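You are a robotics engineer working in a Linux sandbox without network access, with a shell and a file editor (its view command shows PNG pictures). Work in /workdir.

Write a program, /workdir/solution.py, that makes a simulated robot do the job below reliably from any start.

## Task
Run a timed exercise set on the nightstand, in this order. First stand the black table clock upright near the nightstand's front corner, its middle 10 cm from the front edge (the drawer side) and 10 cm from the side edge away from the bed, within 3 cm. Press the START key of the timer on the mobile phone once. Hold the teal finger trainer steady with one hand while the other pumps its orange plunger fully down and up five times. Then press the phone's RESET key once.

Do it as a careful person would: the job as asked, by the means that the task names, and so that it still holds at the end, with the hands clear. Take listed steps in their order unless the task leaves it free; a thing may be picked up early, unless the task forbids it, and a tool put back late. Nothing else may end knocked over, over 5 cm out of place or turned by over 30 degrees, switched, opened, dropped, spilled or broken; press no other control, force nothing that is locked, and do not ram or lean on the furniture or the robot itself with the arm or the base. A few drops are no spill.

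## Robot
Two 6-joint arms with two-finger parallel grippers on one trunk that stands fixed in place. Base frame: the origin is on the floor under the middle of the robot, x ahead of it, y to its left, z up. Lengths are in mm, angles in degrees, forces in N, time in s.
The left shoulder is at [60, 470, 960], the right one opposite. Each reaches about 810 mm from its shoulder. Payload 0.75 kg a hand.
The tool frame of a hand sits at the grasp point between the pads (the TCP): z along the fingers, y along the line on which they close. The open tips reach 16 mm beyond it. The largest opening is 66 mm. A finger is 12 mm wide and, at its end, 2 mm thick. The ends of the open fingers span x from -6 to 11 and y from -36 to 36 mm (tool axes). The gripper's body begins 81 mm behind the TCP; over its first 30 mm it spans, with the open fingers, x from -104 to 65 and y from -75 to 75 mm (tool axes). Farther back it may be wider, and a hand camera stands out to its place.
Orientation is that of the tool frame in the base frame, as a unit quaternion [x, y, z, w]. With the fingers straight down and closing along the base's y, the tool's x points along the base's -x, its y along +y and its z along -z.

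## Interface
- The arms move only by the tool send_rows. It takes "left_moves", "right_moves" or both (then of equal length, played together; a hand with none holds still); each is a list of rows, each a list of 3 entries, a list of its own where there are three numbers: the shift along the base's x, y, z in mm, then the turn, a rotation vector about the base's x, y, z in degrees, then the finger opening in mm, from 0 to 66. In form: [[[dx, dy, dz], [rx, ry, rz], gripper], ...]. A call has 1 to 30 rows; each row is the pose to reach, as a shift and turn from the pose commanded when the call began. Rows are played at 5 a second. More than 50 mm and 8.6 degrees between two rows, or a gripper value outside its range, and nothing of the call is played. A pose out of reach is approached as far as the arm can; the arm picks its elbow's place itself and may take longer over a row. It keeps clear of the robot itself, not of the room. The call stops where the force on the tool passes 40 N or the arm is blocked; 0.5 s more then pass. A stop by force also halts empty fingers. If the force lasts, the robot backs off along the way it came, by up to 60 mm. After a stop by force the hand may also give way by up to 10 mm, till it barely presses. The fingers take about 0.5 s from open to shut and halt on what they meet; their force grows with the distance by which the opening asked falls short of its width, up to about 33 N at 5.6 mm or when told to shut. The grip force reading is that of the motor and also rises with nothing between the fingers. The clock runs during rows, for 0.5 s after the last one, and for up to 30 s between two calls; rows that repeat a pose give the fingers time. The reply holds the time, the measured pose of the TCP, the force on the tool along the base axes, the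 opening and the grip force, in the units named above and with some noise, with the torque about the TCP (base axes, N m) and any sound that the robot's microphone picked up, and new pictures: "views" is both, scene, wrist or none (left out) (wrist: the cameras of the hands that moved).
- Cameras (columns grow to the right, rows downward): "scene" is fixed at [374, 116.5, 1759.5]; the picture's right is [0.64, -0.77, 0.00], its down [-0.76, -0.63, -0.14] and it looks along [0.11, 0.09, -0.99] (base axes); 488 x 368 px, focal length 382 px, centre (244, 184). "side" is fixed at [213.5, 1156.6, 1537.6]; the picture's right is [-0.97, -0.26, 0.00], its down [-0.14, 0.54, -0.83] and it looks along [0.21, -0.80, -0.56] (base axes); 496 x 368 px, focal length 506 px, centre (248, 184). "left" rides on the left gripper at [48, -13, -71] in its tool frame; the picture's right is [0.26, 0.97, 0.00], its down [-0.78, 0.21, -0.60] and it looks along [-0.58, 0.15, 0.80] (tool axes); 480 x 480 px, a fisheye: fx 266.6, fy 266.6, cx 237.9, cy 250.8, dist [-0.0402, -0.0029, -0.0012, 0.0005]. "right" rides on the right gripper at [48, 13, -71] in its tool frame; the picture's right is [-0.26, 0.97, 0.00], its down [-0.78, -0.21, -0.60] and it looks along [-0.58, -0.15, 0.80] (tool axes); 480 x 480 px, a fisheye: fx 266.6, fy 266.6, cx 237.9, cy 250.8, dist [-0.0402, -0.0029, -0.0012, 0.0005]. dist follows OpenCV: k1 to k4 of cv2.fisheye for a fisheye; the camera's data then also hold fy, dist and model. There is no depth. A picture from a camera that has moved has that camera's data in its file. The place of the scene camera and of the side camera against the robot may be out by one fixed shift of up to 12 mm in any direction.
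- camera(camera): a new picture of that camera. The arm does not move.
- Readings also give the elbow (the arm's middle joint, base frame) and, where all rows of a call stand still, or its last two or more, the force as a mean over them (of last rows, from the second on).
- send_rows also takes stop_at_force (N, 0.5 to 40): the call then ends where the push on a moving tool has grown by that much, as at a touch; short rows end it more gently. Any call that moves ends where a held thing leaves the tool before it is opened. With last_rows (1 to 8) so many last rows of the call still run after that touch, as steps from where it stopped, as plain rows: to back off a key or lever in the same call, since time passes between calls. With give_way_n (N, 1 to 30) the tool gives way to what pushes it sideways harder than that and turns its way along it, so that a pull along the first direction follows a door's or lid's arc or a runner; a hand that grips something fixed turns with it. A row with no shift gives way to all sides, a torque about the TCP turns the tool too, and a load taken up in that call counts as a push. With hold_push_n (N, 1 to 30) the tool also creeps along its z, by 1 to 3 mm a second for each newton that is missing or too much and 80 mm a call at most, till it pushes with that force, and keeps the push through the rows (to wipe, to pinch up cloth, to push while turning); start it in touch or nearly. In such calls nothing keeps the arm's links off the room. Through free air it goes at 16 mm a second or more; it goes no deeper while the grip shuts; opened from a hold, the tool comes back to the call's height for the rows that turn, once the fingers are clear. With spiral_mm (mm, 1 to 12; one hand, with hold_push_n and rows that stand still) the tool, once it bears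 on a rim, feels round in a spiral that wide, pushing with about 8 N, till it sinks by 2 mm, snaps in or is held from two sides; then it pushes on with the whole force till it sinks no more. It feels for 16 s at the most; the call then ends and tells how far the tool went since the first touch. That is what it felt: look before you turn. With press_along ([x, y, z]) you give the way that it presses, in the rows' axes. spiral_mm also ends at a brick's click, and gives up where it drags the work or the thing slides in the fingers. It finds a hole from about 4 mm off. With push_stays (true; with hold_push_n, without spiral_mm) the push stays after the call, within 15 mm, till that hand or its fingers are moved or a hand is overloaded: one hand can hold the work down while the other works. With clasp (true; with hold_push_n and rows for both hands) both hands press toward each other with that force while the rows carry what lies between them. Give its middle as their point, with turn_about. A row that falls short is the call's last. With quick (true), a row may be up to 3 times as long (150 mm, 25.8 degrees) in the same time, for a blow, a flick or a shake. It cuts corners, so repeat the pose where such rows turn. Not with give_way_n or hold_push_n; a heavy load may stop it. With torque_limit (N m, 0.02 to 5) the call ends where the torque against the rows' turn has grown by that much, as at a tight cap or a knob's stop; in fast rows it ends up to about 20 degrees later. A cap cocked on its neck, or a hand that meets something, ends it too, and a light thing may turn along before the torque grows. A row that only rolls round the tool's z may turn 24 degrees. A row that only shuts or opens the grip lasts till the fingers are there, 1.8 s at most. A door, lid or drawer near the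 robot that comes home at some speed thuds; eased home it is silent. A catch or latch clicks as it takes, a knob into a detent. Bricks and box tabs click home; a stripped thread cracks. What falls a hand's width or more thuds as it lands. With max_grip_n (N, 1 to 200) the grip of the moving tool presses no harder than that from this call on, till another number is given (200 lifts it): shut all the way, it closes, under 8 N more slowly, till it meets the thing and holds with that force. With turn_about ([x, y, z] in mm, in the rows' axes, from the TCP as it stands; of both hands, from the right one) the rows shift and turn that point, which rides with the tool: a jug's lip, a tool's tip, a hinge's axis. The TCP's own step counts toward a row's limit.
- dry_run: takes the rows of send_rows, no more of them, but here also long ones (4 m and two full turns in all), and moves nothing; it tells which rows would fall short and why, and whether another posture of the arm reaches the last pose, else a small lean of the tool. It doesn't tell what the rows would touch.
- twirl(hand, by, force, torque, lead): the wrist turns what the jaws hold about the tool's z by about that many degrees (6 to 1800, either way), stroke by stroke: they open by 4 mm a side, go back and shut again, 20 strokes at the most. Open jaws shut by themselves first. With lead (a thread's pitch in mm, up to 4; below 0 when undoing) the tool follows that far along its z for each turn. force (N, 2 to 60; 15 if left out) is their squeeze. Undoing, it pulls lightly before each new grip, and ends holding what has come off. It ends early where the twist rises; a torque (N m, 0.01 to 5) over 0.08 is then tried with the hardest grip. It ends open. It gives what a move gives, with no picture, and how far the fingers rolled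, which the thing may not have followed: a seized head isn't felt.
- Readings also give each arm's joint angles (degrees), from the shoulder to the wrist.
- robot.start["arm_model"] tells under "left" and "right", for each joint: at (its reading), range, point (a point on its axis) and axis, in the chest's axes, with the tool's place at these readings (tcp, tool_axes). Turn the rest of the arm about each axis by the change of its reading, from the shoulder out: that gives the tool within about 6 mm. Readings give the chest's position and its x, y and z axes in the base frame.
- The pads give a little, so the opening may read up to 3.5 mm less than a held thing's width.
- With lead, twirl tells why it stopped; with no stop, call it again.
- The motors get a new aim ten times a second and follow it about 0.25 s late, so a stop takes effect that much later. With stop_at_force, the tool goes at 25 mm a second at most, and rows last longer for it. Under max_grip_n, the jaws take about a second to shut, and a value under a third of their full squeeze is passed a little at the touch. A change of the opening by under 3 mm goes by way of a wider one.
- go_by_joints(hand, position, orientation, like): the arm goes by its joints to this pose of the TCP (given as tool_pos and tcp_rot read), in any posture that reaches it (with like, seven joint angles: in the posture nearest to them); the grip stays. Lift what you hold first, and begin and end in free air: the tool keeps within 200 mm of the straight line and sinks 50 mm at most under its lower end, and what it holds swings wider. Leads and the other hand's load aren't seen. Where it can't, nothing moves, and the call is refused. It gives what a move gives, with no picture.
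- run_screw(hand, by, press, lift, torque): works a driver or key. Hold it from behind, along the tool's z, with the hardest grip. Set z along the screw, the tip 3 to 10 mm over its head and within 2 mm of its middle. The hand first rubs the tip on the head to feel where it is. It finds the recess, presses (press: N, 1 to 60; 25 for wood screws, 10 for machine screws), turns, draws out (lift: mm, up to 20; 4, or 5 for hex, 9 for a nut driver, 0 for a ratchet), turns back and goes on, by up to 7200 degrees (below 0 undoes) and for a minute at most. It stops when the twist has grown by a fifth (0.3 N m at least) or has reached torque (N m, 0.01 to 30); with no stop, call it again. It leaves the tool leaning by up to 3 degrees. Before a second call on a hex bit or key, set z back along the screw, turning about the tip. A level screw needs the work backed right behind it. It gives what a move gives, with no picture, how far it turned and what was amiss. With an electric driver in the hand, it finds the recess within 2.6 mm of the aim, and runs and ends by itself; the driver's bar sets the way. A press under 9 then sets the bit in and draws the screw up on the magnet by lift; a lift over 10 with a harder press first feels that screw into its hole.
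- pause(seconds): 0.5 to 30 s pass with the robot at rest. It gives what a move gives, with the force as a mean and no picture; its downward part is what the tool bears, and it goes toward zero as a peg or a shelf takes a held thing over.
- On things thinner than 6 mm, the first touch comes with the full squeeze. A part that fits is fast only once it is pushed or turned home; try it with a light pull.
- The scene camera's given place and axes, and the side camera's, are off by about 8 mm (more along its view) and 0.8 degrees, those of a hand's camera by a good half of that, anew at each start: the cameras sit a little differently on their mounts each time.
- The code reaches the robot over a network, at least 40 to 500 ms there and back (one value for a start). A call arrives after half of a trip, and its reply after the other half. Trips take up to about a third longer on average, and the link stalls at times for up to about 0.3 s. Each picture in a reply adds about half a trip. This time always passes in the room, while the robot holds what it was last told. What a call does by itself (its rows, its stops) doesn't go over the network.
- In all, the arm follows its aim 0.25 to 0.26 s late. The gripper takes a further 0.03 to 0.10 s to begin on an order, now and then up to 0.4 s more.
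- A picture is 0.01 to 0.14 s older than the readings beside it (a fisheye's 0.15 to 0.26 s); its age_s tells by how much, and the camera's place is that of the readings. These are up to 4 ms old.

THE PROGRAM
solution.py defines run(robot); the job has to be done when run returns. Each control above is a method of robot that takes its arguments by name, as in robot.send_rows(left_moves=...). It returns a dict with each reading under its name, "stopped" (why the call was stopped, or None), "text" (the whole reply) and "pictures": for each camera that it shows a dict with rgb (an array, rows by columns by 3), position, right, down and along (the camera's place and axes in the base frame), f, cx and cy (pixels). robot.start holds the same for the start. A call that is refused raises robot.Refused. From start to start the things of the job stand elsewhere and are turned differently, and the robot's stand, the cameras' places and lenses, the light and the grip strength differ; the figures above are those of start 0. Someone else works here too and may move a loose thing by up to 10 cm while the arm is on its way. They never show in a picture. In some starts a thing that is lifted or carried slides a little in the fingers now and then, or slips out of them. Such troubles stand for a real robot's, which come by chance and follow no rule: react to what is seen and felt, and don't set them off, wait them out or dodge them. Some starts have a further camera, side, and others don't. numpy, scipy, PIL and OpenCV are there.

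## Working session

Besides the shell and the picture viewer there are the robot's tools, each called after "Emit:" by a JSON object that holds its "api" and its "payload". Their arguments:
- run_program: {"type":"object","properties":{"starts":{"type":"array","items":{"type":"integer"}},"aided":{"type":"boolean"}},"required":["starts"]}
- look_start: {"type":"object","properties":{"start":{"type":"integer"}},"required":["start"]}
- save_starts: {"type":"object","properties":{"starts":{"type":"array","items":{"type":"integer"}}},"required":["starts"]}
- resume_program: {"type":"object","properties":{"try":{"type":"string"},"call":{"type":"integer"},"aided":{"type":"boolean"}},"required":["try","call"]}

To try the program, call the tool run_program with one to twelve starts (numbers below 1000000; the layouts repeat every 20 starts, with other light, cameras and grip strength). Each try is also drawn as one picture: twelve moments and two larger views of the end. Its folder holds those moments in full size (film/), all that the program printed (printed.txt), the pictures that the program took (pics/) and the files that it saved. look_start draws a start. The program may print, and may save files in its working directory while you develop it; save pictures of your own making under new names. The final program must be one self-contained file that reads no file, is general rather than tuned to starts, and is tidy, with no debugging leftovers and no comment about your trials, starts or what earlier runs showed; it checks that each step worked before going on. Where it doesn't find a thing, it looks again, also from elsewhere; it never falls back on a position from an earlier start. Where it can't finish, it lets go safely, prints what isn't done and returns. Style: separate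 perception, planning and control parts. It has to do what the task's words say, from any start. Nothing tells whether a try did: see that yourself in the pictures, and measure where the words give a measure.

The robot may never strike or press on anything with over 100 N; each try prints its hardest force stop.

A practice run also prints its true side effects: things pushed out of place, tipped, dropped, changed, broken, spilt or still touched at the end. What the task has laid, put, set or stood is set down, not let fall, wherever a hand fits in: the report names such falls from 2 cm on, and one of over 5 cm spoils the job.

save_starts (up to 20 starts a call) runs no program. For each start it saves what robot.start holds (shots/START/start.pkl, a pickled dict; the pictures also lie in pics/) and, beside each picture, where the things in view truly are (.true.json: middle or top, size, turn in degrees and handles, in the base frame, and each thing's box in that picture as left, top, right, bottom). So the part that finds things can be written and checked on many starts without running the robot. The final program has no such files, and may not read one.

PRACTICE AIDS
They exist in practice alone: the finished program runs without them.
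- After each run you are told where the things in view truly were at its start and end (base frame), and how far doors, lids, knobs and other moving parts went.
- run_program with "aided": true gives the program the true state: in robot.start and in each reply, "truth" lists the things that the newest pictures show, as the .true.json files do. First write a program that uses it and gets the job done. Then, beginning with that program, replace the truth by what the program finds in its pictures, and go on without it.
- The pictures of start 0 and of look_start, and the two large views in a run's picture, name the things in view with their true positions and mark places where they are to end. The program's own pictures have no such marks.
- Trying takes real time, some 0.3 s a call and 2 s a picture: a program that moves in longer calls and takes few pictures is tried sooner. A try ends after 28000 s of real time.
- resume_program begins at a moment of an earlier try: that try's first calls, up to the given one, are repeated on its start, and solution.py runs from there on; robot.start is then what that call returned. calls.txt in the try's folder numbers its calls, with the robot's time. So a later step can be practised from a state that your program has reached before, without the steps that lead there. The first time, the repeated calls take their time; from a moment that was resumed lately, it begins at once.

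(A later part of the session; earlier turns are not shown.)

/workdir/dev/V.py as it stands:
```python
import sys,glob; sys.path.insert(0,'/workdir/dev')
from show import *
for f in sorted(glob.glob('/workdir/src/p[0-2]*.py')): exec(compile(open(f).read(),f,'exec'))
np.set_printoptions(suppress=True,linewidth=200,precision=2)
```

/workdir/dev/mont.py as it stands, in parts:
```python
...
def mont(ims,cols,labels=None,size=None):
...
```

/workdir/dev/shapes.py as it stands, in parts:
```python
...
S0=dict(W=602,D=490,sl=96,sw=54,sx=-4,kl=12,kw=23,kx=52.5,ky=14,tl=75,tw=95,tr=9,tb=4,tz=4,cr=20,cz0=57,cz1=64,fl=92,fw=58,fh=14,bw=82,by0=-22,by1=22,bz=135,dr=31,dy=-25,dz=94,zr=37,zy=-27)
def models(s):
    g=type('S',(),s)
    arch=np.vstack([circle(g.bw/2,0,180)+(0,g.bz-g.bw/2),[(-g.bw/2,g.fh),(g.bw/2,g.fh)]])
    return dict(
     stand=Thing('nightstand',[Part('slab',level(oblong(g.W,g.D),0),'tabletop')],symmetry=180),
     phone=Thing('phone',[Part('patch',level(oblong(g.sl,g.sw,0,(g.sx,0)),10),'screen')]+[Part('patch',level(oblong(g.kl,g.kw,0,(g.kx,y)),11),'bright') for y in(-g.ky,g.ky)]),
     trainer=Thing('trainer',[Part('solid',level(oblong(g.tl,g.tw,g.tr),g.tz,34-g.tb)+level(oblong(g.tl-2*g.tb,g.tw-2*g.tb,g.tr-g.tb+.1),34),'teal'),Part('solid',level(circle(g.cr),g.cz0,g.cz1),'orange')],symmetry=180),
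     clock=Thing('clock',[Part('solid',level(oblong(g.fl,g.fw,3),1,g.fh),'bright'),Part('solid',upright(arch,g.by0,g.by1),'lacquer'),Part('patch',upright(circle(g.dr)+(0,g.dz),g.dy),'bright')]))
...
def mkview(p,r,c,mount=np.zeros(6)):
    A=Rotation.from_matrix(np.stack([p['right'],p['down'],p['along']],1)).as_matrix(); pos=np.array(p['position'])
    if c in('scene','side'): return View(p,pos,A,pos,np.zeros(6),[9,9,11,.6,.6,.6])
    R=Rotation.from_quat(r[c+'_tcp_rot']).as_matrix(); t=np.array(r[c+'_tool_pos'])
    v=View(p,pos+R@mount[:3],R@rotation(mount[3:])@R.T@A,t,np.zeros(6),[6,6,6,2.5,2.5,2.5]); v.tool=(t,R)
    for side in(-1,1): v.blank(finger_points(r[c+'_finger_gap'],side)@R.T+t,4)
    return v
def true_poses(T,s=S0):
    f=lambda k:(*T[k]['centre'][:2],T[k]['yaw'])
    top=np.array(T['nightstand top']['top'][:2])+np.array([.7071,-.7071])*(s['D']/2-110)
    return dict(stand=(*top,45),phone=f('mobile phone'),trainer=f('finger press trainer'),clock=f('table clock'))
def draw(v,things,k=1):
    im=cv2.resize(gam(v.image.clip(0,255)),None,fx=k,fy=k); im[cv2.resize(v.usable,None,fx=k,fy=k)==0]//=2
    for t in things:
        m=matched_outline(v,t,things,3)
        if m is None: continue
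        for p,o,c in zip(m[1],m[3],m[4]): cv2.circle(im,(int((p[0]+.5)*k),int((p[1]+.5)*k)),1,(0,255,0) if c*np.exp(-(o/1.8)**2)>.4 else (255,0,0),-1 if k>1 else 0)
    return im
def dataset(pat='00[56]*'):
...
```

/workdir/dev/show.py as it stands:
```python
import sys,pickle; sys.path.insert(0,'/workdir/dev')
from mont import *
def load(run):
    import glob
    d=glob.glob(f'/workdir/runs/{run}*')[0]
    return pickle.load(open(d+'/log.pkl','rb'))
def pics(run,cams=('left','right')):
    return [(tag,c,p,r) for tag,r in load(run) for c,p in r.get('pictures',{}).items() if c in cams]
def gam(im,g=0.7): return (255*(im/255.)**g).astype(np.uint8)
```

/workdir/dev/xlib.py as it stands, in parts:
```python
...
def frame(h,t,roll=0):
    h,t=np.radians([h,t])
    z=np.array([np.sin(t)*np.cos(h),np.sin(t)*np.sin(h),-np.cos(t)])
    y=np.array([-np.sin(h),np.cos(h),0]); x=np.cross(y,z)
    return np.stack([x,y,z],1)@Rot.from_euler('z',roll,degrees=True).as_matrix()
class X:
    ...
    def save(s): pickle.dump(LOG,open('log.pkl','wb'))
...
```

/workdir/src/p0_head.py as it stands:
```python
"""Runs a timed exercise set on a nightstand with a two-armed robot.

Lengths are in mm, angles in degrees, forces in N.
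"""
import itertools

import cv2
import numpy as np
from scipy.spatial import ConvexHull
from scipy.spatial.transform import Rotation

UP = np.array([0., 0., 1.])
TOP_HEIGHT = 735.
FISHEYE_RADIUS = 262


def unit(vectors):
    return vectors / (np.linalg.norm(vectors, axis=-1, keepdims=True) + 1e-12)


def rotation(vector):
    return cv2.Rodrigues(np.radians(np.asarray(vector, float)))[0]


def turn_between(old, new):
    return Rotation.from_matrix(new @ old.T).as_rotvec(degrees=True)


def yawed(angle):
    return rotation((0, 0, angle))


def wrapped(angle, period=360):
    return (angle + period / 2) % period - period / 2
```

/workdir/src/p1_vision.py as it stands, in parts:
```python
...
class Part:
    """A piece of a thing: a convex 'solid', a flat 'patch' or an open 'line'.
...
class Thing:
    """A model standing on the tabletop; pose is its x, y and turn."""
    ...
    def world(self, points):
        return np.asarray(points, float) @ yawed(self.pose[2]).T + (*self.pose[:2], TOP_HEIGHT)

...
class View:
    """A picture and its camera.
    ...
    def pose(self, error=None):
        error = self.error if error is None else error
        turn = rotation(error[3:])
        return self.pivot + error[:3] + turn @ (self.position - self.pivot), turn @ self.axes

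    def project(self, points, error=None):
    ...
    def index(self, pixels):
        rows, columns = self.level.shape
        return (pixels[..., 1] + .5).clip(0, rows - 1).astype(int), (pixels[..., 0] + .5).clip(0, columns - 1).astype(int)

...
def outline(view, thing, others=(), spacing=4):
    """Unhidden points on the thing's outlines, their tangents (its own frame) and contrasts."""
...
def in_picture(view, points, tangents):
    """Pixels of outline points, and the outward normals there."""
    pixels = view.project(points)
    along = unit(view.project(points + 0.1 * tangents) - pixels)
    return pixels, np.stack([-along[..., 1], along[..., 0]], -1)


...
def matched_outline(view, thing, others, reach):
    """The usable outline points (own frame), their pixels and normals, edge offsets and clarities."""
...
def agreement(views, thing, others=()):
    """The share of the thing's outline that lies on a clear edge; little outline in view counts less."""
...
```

View /workdir/dev/a.png

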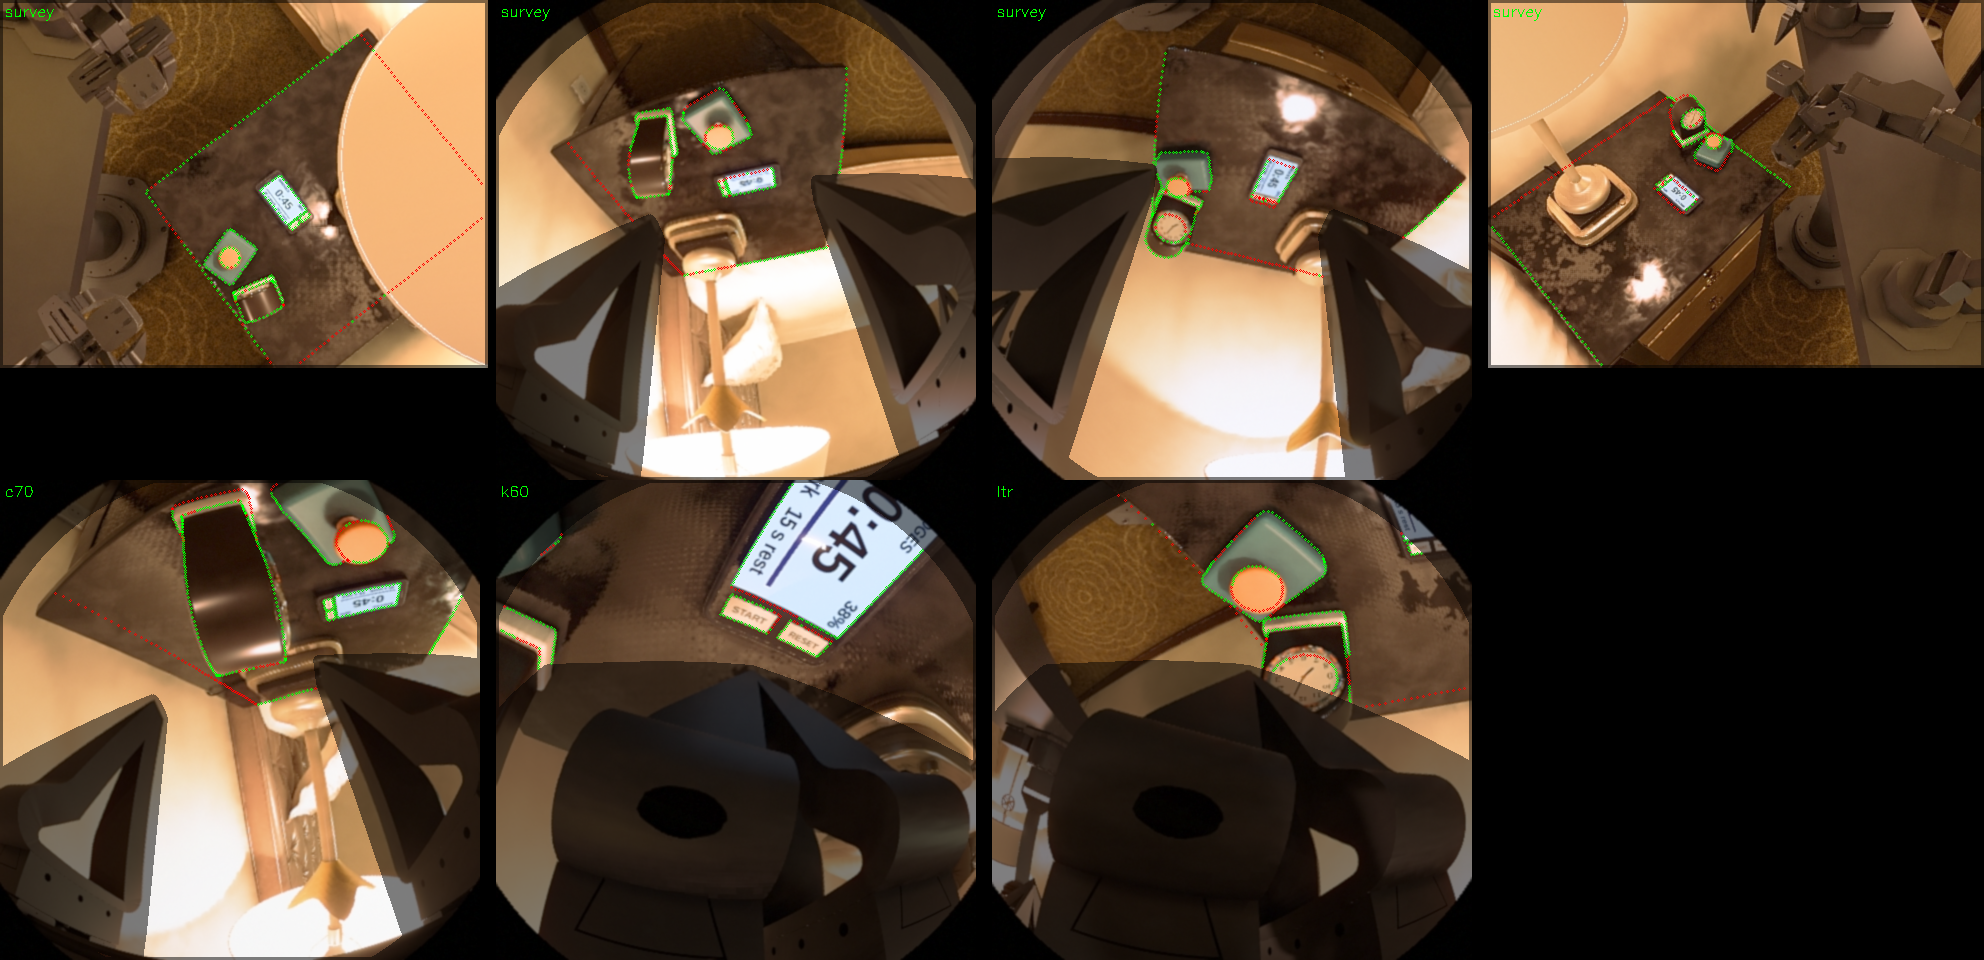

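```bash
cd /workdir && cat dev/t.py; cat runs/006_start4/printed.txt | tail -30; ls runs/006_start4
```

```text
from shapes import *
import time
D=dataset('006_start[49]'); ims=[];L=[]
for run,tag,c,p,r,m,T in D:
    v=mkview(p,r,c,m); th=[t.at(true_poses(T)[k]) for k,t in models(S0).items()]
    t0=time.time(); fit([v],th,[],(25,20,15,10,7,5,3,3)); 
    print(run,tag,c,v.error.round(1),[round(agreement([v],t,th),2) for t in th],round(time.time()-t0,2))
    if run.endswith('9') and tag in('survey','c70','k60','ltr'): ims.append(draw(v,th));L.append(tag)
save('dev/a.png',mont(ims,4,L))
calls.txt
film
film.png
log.pkl
pics
printed.txt
solution.py
```

```bash
cd /workdir && sed -i 's/FISHEYE_RADIUS = 262/FISHEYE_RADIUS = 275/' src/p0_head.py && cat > dev/shapecal.py <<'EOF'
from shapes import *
from scipy.spatial import cKDTree
import time
D=dataset(); s=dict(S0); s['D']=530
try: s.update(pickle.load(open('dev/shape.pkl','rb')))
except Exception as e: pass
OWN=dict(stand='W D',phone='sl sw sx kl kw kx ky',trainer='tl tw tr tb tz cr cz0 cz1',clock='fl fw fh bw by0 by1 bz dr dy dz')
K=[k for n in OWN for k in OWN[n].split()]
views=[]
for run,tag,c,p,r,m,T in D:
    try: true_poses(T)
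    except KeyError: continue
    v=mkview(p,r,c,m); v.T=T; v.tag=(run,tag,c); views.append(v)
    th=[t.at(true_poses(T,s)[k]) for k,t in models(s).items()]
    fit([v],th,[],(30,25,20,15,10,7,5,3,3)); v.score=[agreement([v],t,th) for t in th]
print(len(views)); views=[v for v in views if sorted(v.score)[-2]>.4]; print(len(views))
for it,reach in enumerate((8,6,4,3,3)):
    H=np.zeros((len(K),len(K))); g=np.zeros(len(K)); M=models(s); MP={k:models({**s,k:s[k]+.3}) for k in K}; allo=[]
    for v in views:
        th={k:t.at(true_poses(v.T,s)[k]) for k,t in M.items()}; fit([v],list(th.values()),[],(4,3))
        R=[];O=[];C=[]
        for n,t in th.items():
            m=matched_outline(v,t,list(th.values()),reach)
            if m is None: continue
            P,px,nn,o,c=m; J=np.zeros((len(P),6+len(K)))
            for a in range(6): J[:,a]=((v.project(t.world(P),v.error+.01*np.eye(6)[a])-px)*nn).sum(1)/.01
            for k in OWN[n].split():
                t2=MP[k][n].at(true_poses(v.T,{**s,k:s[k]+.3})[n]); P2,T2,_=outline(v,t2,spacing=2)
                if len(P2)<3: continue
                p2,n2=in_picture(v,t2.world(P2),T2@yawed(t2.pose[2]).T)
                d,i=cKDTree(np.c_[p2,5*n2]).query(np.c_[px,5*nn])
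                # slide along the perturbed edge to the foot point
                w2=t2.world(P2[i]); tw=T2[i]@yawed(t2.pose[2]).T; foot=w2+tw*((t.world(P)-w2)*tw).sum(1)[:,None]
                J[:,6+K.index(k)]=np.where(d<4,((v.project(foot)-px)*nn).sum(1)/.3,0)
            R.append(J);O.append(o);C.append(c)
        R,O,C=map(np.concatenate,(R,O,C)); w=C/(1+(O/(reach/3))**2); allo.append(O[C>.5])
        A=R.T*w@R; b=R.T*w@O; A[:6,:6]+=np.diag(v.doubt**-2.)*3; b[:6]+=3*(v.expected-v.error)/v.doubt**2
        X=np.linalg.solve(A[:6,:6],np.c_[A[:6,6:],b[:6]]); H+=A[6:,6:]-A[6:,:6]@X[:,:-1]; g+=b[6:]-A[6:,:6]@X[:,-1]
    d=np.linalg.solve(H+np.eye(len(K))*20,g)*1.4
    for k,x in zip(K,d): s[k]=round(float(s[k]+x),2)
    print(reach,np.median(abs(np.concatenate(allo))).round(2),{k:s[k] for k in K},flush=True)
pickle.dump(s,open('dev/shape.pkl','wb'))
EOF
time python dev/shapecal.py
```

```text
182
174
8 0.7 {'W': 596.72, 'D': 535.72, 'sl': 94.29, 'sw': 54.67, 'sx': -5.34, 'kl': 10.99, 'kw': 21.96, 'kx': 52.33, 'ky': 14.0, 'tl': 73.33, 'tw': 93.62, 'tr': 8.13, 'tb': 4.77, 'tz': 6.54, 'cr': 21.9, 'cz0': 57.83, 'cz1': 62.91, 'fl': 91.4, 'fw': 57.84, 'fh': 14.9, 'bw': 82.26, 'by0': -22.18, 'by1': 22.98, 'bz': 133.48, 'dr': 32.93, 'dy': -25.55, 'dz': 93.01}
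6 0.46 {'W': 594.87, 'D': 536.47, 'sl': 94.86, 'sw': 54.78, 'sx': -4.88, 'kl': 11.35, 'kw': 22.27, 'kx': 52.43, 'ky': 14.08, 'tl': 73.43, 'tw': 93.4, 'tr': 7.23, 'tb': 4.9, 'tz': 7.61, 'cr': 21.86, 'cz0': 57.66, 'cz1': 62.38, 'fl': 91.61, 'fw': 57.44, 'fh': 15.93, 'bw': 82.66, 'by0': -22.53, 'by1': 22.69, 'bz': 133.0, 'dr': 33.49, 'dy': -25.68, 'dz': 92.67}
4 0.39 {'W': 594.22, 'D': 536.74, 'sl': 94.79, 'sw': 54.9, 'sx': -4.84, 'kl': 11.28, 'kw': 22.27, 'kx': 52.65, 'ky': 14.09, 'tl': 73.44, 'tw': 93.27, 'tr': 7.01, 'tb': 5.05, 'tz': 7.95, 'cr': 21.83, 'cz0': 57.54, 'cz1': 62.17, 'fl': 91.44, 'fw': 57.46, 'fh': 16.53, 'bw': 82.8, 'by0': -22.73, 'by1': 22.68, 'bz': 132.73, 'dr': 33.6, 'dy': -25.6, 'dz': 92.62}
3 0.37 {'W': 593.97, 'D': 537.08, 'sl': 94.83, 'sw': 54.91, 'sx': -4.76, 'kl': 11.3, 'kw': 22.28, 'kx': 52.7, 'ky': 14.11, 'tl': 73.48, 'tw': 93.21, 'tr': 6.9, 'tb': 5.1, 'tz': 7.99, 'cr': 21.85, 'cz0': 57.55, 'cz1': 62.07, 'fl': 91.28, 'fw': 57.13, 'fh': 17.13, 'bw': 82.75, 'by0': -22.8, 'by1': 22.71, 'bz': 132.58, 'dr': 33.63, 'dy': -25.33, 'dz': 92.59}
3 0.35 {'W': 593.72, 'D': 537.35, 'sl': 94.82, 'sw': 54.93, 'sx': -4.77, 'kl': 11.3, 'kw': 22.29, 'kx': 52.7, 'ky': 14.12, 'tl': 73.5, 'tw': 93.16, 'tr': 6.84, 'tb': 5.12, 'tz': 7.99, 'cr': 21.86, 'cz0': 57.56, 'cz1': 62.05, 'fl': 91.16, 'fw': 57.11, 'fh': 17.46, 'bw': 82.8, 'by0': -22.89, 'by1': 22.6, 'bz': 132.56, 'dr': 33.63, 'dy': -25.26, 'dz': 92.53}
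real	0m52.594s
user	0m51.089s
sys	0m1.265s
```

```bash
cd /workdir && cat > dev/t.py <<'EOF'
from shapes import *
s=pickle.load(open('dev/shape.pkl','rb'))
D=dataset('006_start[79]')+dataset('006_start1[34]'); ims=[];L=[]
for run,tag,c,p,r,m,T in D:
    if tag not in('c70','rtr','ltr'): continue
    v=mkview(p,r,c,m); th=[t.at(true_poses(T,s)[k]) for k,t in models(s).items()]
    fit([v],th,[],(25,20,15,10,7,5,3,3)); 
    v.usable[:]=1
    im=draw(v,th,2); t=th[3] if tag=='c70' else th[2]
    x,y=(v.project((t.world((0,0,60))+th[3].world((0,0,60)))/2)*2).astype(int)
    x=np.clip(x-240,0,480);y=np.clip(y-240,0,480)
    ims.append(im[y:y+480,x:x+480]);L.append(run+tag)
save('dev/a.png',mont(ims,4,L))
EOF
python dev/t.py
```

```text
(no output)
```

View /workdir/dev/a.png

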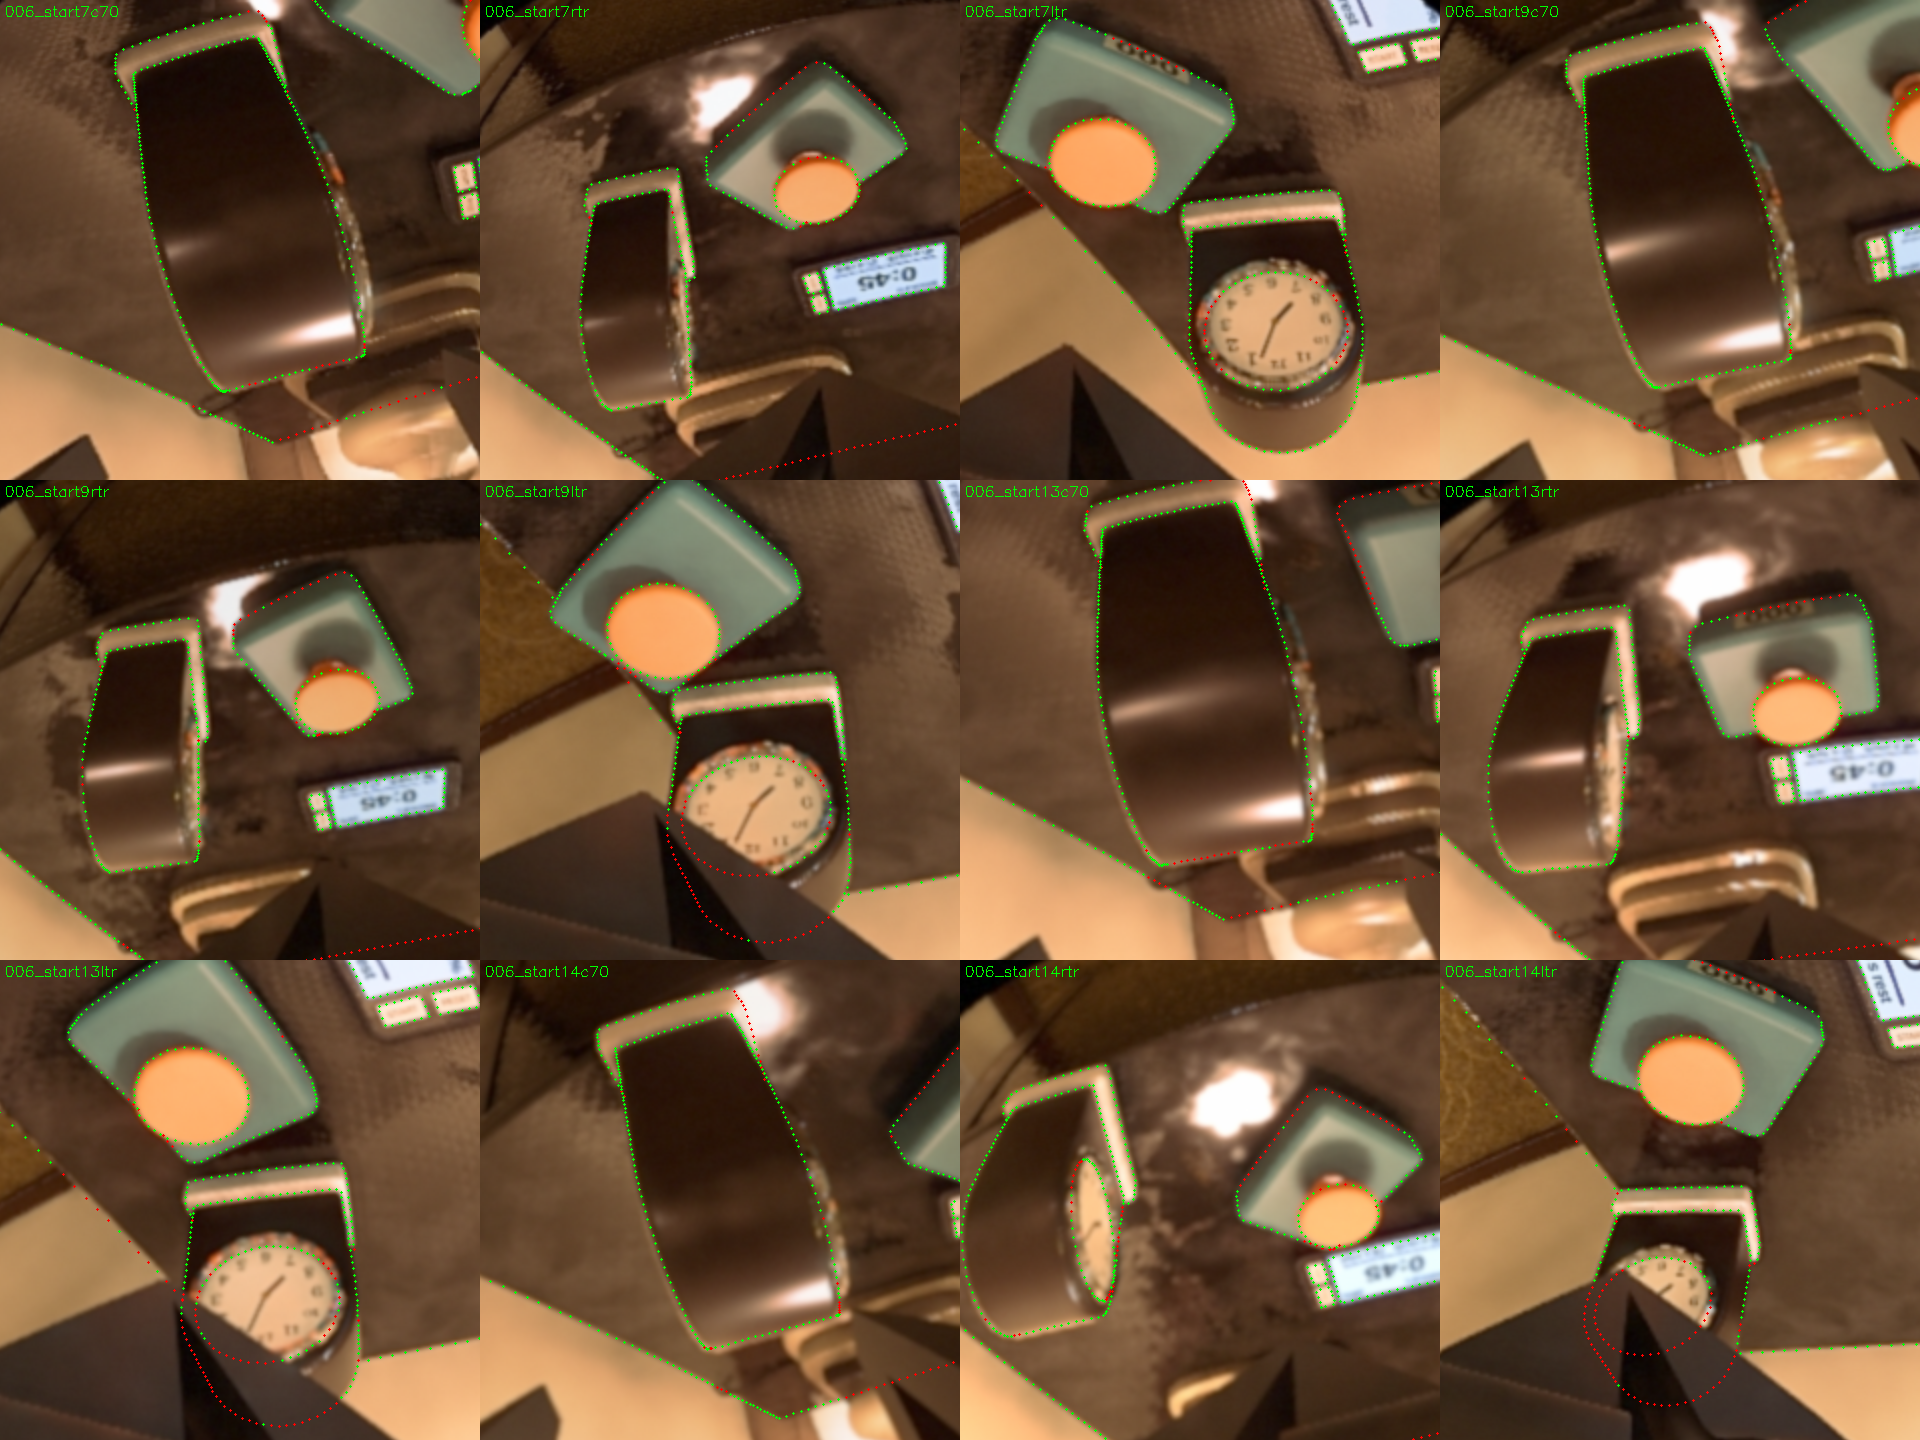

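```bash
cd /workdir
cat > dev/t.py <<'EOF'
from shapes import *
for run in sorted(glob.glob('runs/00[56]*')):
    P={}
    for tag,r in load(run[5:]):
        for t in r.get('truth',[]):
            if 'yaw' in t and 'centre' in t:
                p=(*t['centre'],t['yaw'])
                if t['name'] in P and P[t['name']]!=p: print(run,tag,t['name'],P[t['name']],p)
                P[t['name']]=p
import json
U=np.array([[.7071,.7071],[.7071,-.7071]])
for k in range(20):
    T={}
    for f in glob.glob(f'shots/{k}/pics/*.true.json'):
        for t in json.load(open(f))['things']: T[t['name']]=t
    c=np.array(T['nightstand top']['top'][:2])+(-290.4,-135)
    print(k,c.round(),*[(n[:6],(U@(np.array(T[n]['centre'][:2])-c)).round().tolist(),T[n]['yaw']) for n in('table clock','finger press trainer','mobile phone','bedside lamp') if n in T])
r=load('006_start4')[0][1]; print(r['arm_model']['left']); print(r.keys()); print(load('006_start4')[3][1]['text'][:1500])
EOF
python dev/t.py; cat runs/006_start4/calls.txt | head -5
```

```text
0 [269. 127.] ('table ', [49.0, 332.0], -149.0) ('finger', [109.0, 222.0], -123.0) ('mobile', [230.0, 200.0], -45.0) ('bedsid', [410.0, 340.0], -135.0)
1 [233. 162.] ('table ', [121.0, 329.0], -149.0) ('finger', [60.0, 223.0], -131.0) ('mobile', [231.0, 200.0], -45.0) ('bedsid', [411.0, 340.0], -135.0)
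2 [233. 162.] ('table ', [57.0, 357.0], -149.0) ('finger', [81.0, 218.0], 127.0) ('mobile', [231.0, 200.0], -45.0) ('bedsid', [411.0, 340.0], -135.0)
3 [233.  91.] ('table ', [116.0, 347.0], -149.0) ('finger', [99.0, 227.0], 120.0) ('mobile', [231.0, 200.0], -45.0)
4 [233. 162.] ('table ', [60.0, 348.0], -149.0) ('finger', [74.0, 236.0], 119.0) ('mobile', [231.0, 200.0], -45.0)
5 [304. 162.] ('table ', [71.0, 355.0], -149.0) ('finger', [53.0, 223.0], -27.0)
6 [198. 197.] ('table ', [40.0, 337.0], -149.0) ('finger', [72.0, 219.0], 148.0) ('mobile', [231.0, 200.0], -45.0) ('bedsid', [410.0, 340.0], -135.0)
7 [233. 162.] ('table ', [116.0, 347.0], -149.0) ('finger', [83.0, 233.0], -103.0) ('mobile', [231.0, 200.0], -45.0) ('bedsid', [411.0, 340.0], -135.0)
8 [233. 162.] ('table ', [77.0, 354.0], -149.0) ('finger', [90.0, 232.0], -75.0) ('mobile', [231.0, 200.0], -45.0) ('bedsid', [411.0, 340.0], -135.0)
9 [269. 127.] ('table ', [61.0, 327.0], -149.0) ('finger', [65.0, 224.0], 152.0) ('mobile', [230.0, 200.0], -45.0)
10 [233. 162.] ('table ', [99.0, 358.0], -149.0) ('finger', [67.0, 209.0], -42.0) ('mobile', [231.0, 200.0], -45.0) ('bedsid', [411.0, 340.0], -135.0)
11 [198. 197.] ('table ', [100.0, 346.0], -149.0) ('finger', [68.0, 231.0], 132.0) ('mobile', [231.0, 200.0], -45.0) ('bedsid', [410.0, 340.0], -135.0)
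12 [233. 162.] ('table ', [70.0, 324.0], -149.0) ('finger', [101.0, 220.0], -135.0) ('mobile', [231.0, 200.0], -45.0) ('bedsid', [411.0, 340.0], -135.0)
13 [198. 197.] ('table ', [103.0, 350.0], -149.0) ('finger', [120.0, 236.0], 49.0) ('mobile', [231.0, 200.0], -45.0) ('bedsid', [411.0, 339.0], -135.0)
14 [233. 162.] ('table ', [43.0, 357.0], -149.0) ('finger', [119.0, 228.0], -92.0) ('mobile', [231.0, 200.0], -45.0) ('bedsid', [411.0, 340.0], -135.0)
15 [233. 162.] ('table ', [120.0, 338.0], -149.0) ('finger', [82.0, 240.0], -34.0) ('mobile', [231.0, 200.0], -45.0) ('bedsid', [411.0, 340.0], -135.0)
16 [269. 127.] ('table ', [44.0, 341.0], -149.0) ('finger', [42.0, 250.0], -44.0) ('mobile', [230.0, 200.0], -45.0) ('bedsid', [410.0, 340.0], -135.0)
17 [233. 162.] ('table ', [79.0, 320.0], -149.0) ('finger', [129.0, 217.0], 133.0) ('mobile', [231.0, 200.0], -45.0) ('bedsid', [411.0, 340.0], -135.0)
18 [269. 127.] ('table ', [50.0, 353.0], -149.0) ('finger', [124.0, 224.0], -39.0) ('mobile', [231.0, 200.0], -45.0)
19 [198. 127.] ('table ', [111.0, 350.0], -149.0) ('finger', [94.0, 244.0], 56.0) ('mobile', [231.0, 200.0], -45.0) ('bedsid', [410.0, 340.0], -135.0)
{'at': [50.19, 7.31, 0.0, 78.96, 0.1, 94.41, 50.11], 'range': [[-175.0, 175.0], [-104.0, 70.0], [0.0, 0.0], [2.0, 178.0], [-175.0, 175.0], [-105.0, 126.0], [-175.0, 175.0]], 'point': [[60.0, 470.0, -48.0], [60.0, 470.0, 0.0], [60.0, 470.0, 0.0], [122.3, 395.3, 290.0], [250.0, 242.0, 303.0], [313.9, 165.3, 309.5], [313.0, 166.2, 204.7]], 'axis': [[0.0, 0.0, -1.0], [0.7682, 0.6402, 0.0], [0.0, 0.0, 0.0], [0.7682, 0.6402, 0.0], [-0.6389, 0.7666, -0.065], [0.7683, 0.6401, -0.0018], [0.009, -0.0081, 0.9999]], 'slides': [False, False, False, False, False, False, False], 'tcp': [312.2, 166.9, 109.7], 'tool_axes': [[-1.0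, 0.0007, 0.0082], [0.0007, 1.0, 0.0081], [-0.0082, 0.0081, -0.9999]]}
dict_keys(['stopped', 'text', 'time', 'left_tool_pos', 'left_tcp_rot', 'left_contact_force', 'left_wrist_torque', 'left_finger_gap', 'left_gripper_force', 'left_joint angles', 'left_elbow', 'right_tool_pos', 'right_tcp_rot', 'right_contact_force', 'right_wrist_torque', 'right_finger_gap', 'right_gripper_force', 'right_joint angles', 'right_elbow', 'chest position', 'chest axes', 'truth', 'pictures', 'arm_model'])
time: 4.9
left_tool_pos: [371.2, 259.4, 1058.5]
left_tcp_rot: [0.344, 0.822, -0.18, 0.416]
left_contact_force: [10.7, -4.4, 4.3]
left_wrist_torque: [0.17, 0.21, -0.22]
left_finger_gap: 66.1
left_gripper_force: 0.0
left_joint angles: [25.4, -24.1, 0.0, 129.9, 38.3, 27.4, -46.9]
left_elbow: [0.2, 496.9, 1257.0]
right_tool_pos: [371.1, -126.3, 1086.3]
right_tcp_rot: [-0.087, 0.887, 0.034, 0.453]
right_contact_force: [8.6, 12.9, 1.3]
right_wrist_torque: [0.29, 0.06, 0.33]
right_finger_gap: 66.1
right_gripper_force: 0.1
right_joint angles: [64.3, -0.6, 0.0, 101.6, -53.5, 55.1, 75.9]
right_elbow: [84.6, -417.4, 1261.8]
left joints allow a turn about the tool's z of: [130.0, -220.0]
right joints allow a turn about the tool's z of: [100.0, -250.0]
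chest position: [-0.1, 0.1, 959.8]
chest axes: [[1.0, 0.0, 0.0], [0.0, 1.0, 0.0], [0.0, 0.0, 1.0]]
1 2.4 s send_rows
2 2.6 s camera
3 4.9 s send_rows
4 6.8 s send_rows
5 8.8 s send_rows
```

```bash
cd /workdir && cat > src/p2_scene.py <<'EOF'


# =============================================================================
# Perception: the things on the nightstand, and where they and the hands are
# =============================================================================

def oblong(length, width, radius=0., middle=(0, 0)):
    angles = np.radians(np.linspace(0, 90, 4 if radius else 1))
    corner = np.stack([length / 2 + radius * (np.cos(angles) - 1), width / 2 + radius * (np.sin(angles) - 1)], 1)
    return np.vstack([corner, corner[::-1] * (-1, 1), -corner, corner[::-1] * (1, -1)]) + middle


def circle(radius, stop=345):
    angles = np.radians(np.arange(0, stop + 1, 15))
    return radius * np.stack([np.cos(angles), np.sin(angles)], 1)


def level(shape, *heights):
    return [(x, y, z) for z in heights for x, y in shape]


def upright(shape, *depths):
    return [(x, y, z) for y in depths for x, z in shape]


def block(xs, ys, zs):
    return list(itertools.product(xs, ys, zs))


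def filled(corners, steps=5):
    """The corners and points on all the lines between them."""
    corners, share = np.asarray(corners, float), np.linspace(0, 1, steps)[:, None, None, None]
    return np.unique((corners[:, None] * share + corners * (1 - share)).reshape(-1, 3).round(1), axis=0)


# The nightstand's x runs along its front edge toward the bed, its y toward the drawer side.
TOP_SIZE = np.array([594., 537.])
NIGHTSTAND = Thing('nightstand', [Part('slab', level(oblong(*TOP_SIZE), 0), 'tabletop')], symmetry=180)

KEYS = {'START': np.array([52.7, -14.1, 11]), 'RESET': np.array([52.7, 14.1, 11])}
PHONE = Thing('phone', [Part('patch', level(oblong(94.8, 54.9, 0, (-4.8, 0)), 10), 'screen'),
                        *(Part('patch', level(oblong(11.3, 22.3, 0, key[:2]), key[2]), 'bright') for key in KEYS.values()),
                        Part('solid', level(oblong(134, 67), 0, 9))])

TRAINER_TOP, PLUNGER_TOP, PLUNGER_TRAVEL = 34., 65., 15.
TRAINER = Thing('trainer', [Part('solid', level(oblong(73.5, 93.2, 7), 8, 29) + level(oblong(63.3, 83, 2), TRAINER_TOP), 'teal'),
                            Part('solid', level(circle(21.9), 57.5, 62), 'orange')], symmetry=180)

CLOCK_HEIGHT = 133.
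CLOCK = Thing('clock', [Part('solid', level(oblong(91.2, 57.1, 3), 1, 17.5), 'bright'),
                        Part('solid', upright([*circle(41.4, 180) + (0, 91.2), (-41.4, 17.5), (41.4, 17.5)], -22.9, 22.6), 'lacquer'),
                        Part('patch', upright(circle(33.6) + (0, 92.5), -25.3), 'bright')])

# One finger in the tool frame, with y counted outward from its pad.
FINGER_EDGES = [(18.2, 16.2, -22), (10.5, 0, 16), (0.1, 0, 16), (-13.4, 3.6, -23)]
FINGER_SHAPES = [[(10.5, 0, 16), (0, 0, 16), (-26, 0, -60), (-26, 30, -60), (22, 23, -38), (22, 0, -38)],
                 block((10, 33), (0, 30), (-47, -60)) + block((-26, 25), (0, 32), (-78,))]
# The rest of a hand: rail, hand camera, camera bracket and motor.
BODY_SHAPES = [block((-28, 38), (-75, 75), (-81, -111)), block((35, 66), (-30, 30), (-56, -105)),
               block((-104, -28), (-25, 25), (-81, -140)), block((-35, 35), (-32, 32), (-111, -215))]


def finger(points, gap, side):
    return (np.asarray(points, float) + (0, gap / 2, 0)) * (1, side, 1)


def finger_shapes(gap):
    return [finger(shape, gap, side) for shape in FINGER_SHAPES for side in (-1, 1)]


def camera_pose(picture):
    axes = Rotation.from_matrix(np.stack([picture['right'], picture['down'], picture['along']], 1))
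    return np.array(picture['position'], float), axes.as_matrix()


def read_pose(reply, hand):
    return Pose(np.array(reply[hand + '_tool_pos'], float), Rotation.from_quat(reply[hand + '_tcp_rot']).as_matrix())


def camera_mount(reply, hand):
    """How far the hand's camera sits off its nominal mount, told from its view of the open fingers."""
    picture, tool, gap = reply['pictures'][hand], read_pose(reply, hand), reply[hand + '_finger_gap']
    position, axes = camera_pose(picture)
    position = tool.local(position) + TOP_HEIGHT * UP
    view = View(picture, position, tool.axes.T @ axes, position, np.zeros(6), [4, 4, 4, .3, .3, .3])
    fingers = Thing('fingers', [Part('line', finger(FINGER_EDGES, gap, side)[::side], 'dark') for side in (-1, 1)])
    results = []
    for shift in [(0, 0, 0), *block((-4, 4), (-4, 4), (-4, 4))]:
        view.error = np.r_[shift, 0., 0., 0.]
        fit([view], [fingers], [], (20, 14, 9, 5, 3, 2.5))
        results.append((agreement([view], fingers) - 0.004 * np.linalg.norm(view.error[:3]), view.error))
    return max(results, key=lambda result: result[0])
EOF
python - <<'EOF'
import re
p='/workdir/src/p0_head.py'; s=open(p).read()
s=s.replace('''def wrapped(angle, period=360):
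    return (angle + period / 2) % period - period / 2
''','''def wrapped(angle, period=360):
    return (angle + period / 2) % period - period / 2


class Pose:
    """A place and the three axes (as columns) of a frame."""

    def __init__(self, position, axes):
        self.position, self.axes = np.array(position, float), axes

    def world(self, points):
        return np.asarray(points, float) @ self.axes.T + self.position

    def local(self, points):
        return (np.asarray(points, float) - self.position) @ self.axes

    def moved(self, shift, turn=(0, 0, 0)):
        return Pose(self.position + shift, rotation(turn) @ self.axes)

    def to(self, other):
        """The shift and the turn that lead from this pose to the other."""
        return other.position - self.position, turn_between(self.axes, other.axes)
''')
open(p,'w').write(s)
EOF
cat > dev/t.py <<'EOF'
from V import *
import time
M=pickle.load(open('dev/mounts.pkl','rb'))
for run in sorted(glob.glob('runs/00[56]*')):
    for tag,h,p,r in pics(run[5:]):
        if tag=='fin66':
            t=time.time(); s,e=camera_mount(r,h); print(run[5:],h,round(s,2),e.round(1),(e-M[run[5:],h]).round(1),round(time.time()-t,2))
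EOF
python dev/t.py
```

```text
005_start1 right 0.8 [-2.4  2.2  1.6  0.   0.1 -0. ] [-0.1 -0.3 -0.3 -0.1  0.1 -0.1] 0.1
005_start1 left 0.79 [-4.9  0.3 10.3  0.2  0.1 -0.3] [-0.1 -0.7  0.3 -0.3 -0.  -0.2] 0.12
005_start3 right 0.83 [-0.1 -3.6  4.2  0.   0.   0.1] [-0.1  0.3  0.   0.1  0.1  0.1] 0.13
005_start3 left 0.86 [-1.5 -0.8  1.4  0.2 -0.  -0.3] [-0.1 -0.2  0.  -0.1  0.1 -0. ] 0.13
005_start5 right 0.8 [-0.2  0.  -2.8  0.1  0.  -0. ] [-0.2  0.1  0.1  0.   0.1  0.1] 0.11
005_start5 left 0.76 [ 3.7 -4.5  2.5  0.1  0.1 -0.1] [ 0.1 -0.   0.1  0.  -0.  -0. ] 0.1
005_start6 right 0.8 [ 1.1  1.6  0.9 -0.2 -0.1  0.5] [-0.2  0.  -0.2 -0.   0.2  0. ] 0.11
005_start6 left 0.83 [-5.   4.  -5.7 -0.  -0.1 -0.2] [-0.1 -0.4  0.4 -0.2  0.1 -0.1] 0.11
006_start13 right 0.75 [ 1.4 -1.2  6.8  0.1 -0.1 -0.1] [-0.2  0.4 -0.2  0.2  0.1  0.1] 0.12
006_start13 left 0.83 [-5.3 -1.9  5.   0.1 -0.  -0.1] [-0.  -0.2 -0.1 -0.1  0.  -0. ] 0.11
006_start14 right 0.79 [  3.3   3.  -12.   -0.    0.   -0. ] [-0.1  1.   0.4  0.3 -0.   0.3] 0.1
006_start14 left 0.85 [ 2.   0.1 -4.8 -0.1  0.  -0.1] [ 0.1 -0.2 -0.3  0.   0.1 -0.1] 0.1
006_start16 right 0.82 [ 1.5  1.1 -2.2 -0.2 -0.   0.3] [-0.1  0.4 -0.   0.2  0.1  0.1] 0.12
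006_start16 left 0.84 [ 1.2 -0.4  0.1 -0.2 -0.   0.2] [ 0.1 -0.6  0.2 -0.1 -0.  -0.2] 0.11
006_start17 right 0.79 [ 2.8 -3.2  0.8  0.   0.   0.1] [ 0.1 -0.4  0.4 -0.1  0.  -0.1] 0.11
006_start17 left 0.78 [ 1.9 -5.6 -0.8  0.1 -0.  -0.1] [ 0.  -1.3  0.3 -0.5 -0.  -0.4] 0.1
006_start18 right 0.79 [ 2.1 -3.3 -0.2 -0.1  0.1  0.2] [ 0.   0.3  0.4  0.2 -0.1  0. ] 0.11
006_start18 left 0.79 [-6.9  3.5  7.9  0.   0.2 -0.2] [ 0.2  0.2  0.   0.1 -0.1  0. ] 0.11
006_start19 right 0.8 [ 4.1  3.7 -7.3  0.1  0.1 -0.1] [ 0.   0.6  0.   0.2 -0.   0.1] 0.11
006_start19 left 0.82 [-6.6 -0.4  2.1  0.  -0.2  0. ] [-0.2  0.2 -0.  -0.   0.2  0.1] 0.11
006_start2 right 0.77 [ 4.3  2.  -0.1 -0.   0.1  0.1] [-0.1  0.9 -0.   0.3  0.1  0.3] 0.11
006_start2 left 0.83 [ 1.1  0.5 -2.2 -0.2  0.   0.1] [ 0.  -0.5 -0.  -0.1  0.  -0.2] 0.11
006_start4 right 0.81 [-1.   5.   3.4 -0.3  0.   0.3] [-0.   0.1  0.   0.1  0.1 -0. ] 0.11
006_start4 left 0.79 [ 0.3 -6.3  1.1  0.4  0.2 -0.5] [ 0.2 -1.3  0.3 -0.5 -0.2 -0.4] 0.11
006_start7 right 0.84 [-1.4 -2.1  3.1 -0.  -0.1  0.2] [-0.1 -0.1  0.1 -0.1  0.1 -0. ] 0.13
006_start7 left 0.81 [ 6.1 -2.2 -5.6  0.2  0.  -0.4] [ 0.1  0.1 -0.1  0.  -0.1  0.1] 0.12
006_start9 right 0.83 [ 3.5  0.6 -4.   0.   0.   0. ] [-0.   0.3 -0.2  0.1  0.   0. ] 0.11
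006_start9 left 0.82 [-5.2 -2.6  4.1 -0.1 -0.1  0.1] [-0.   0.1 -0.2  0.1  0.   0.1] 0.11
```

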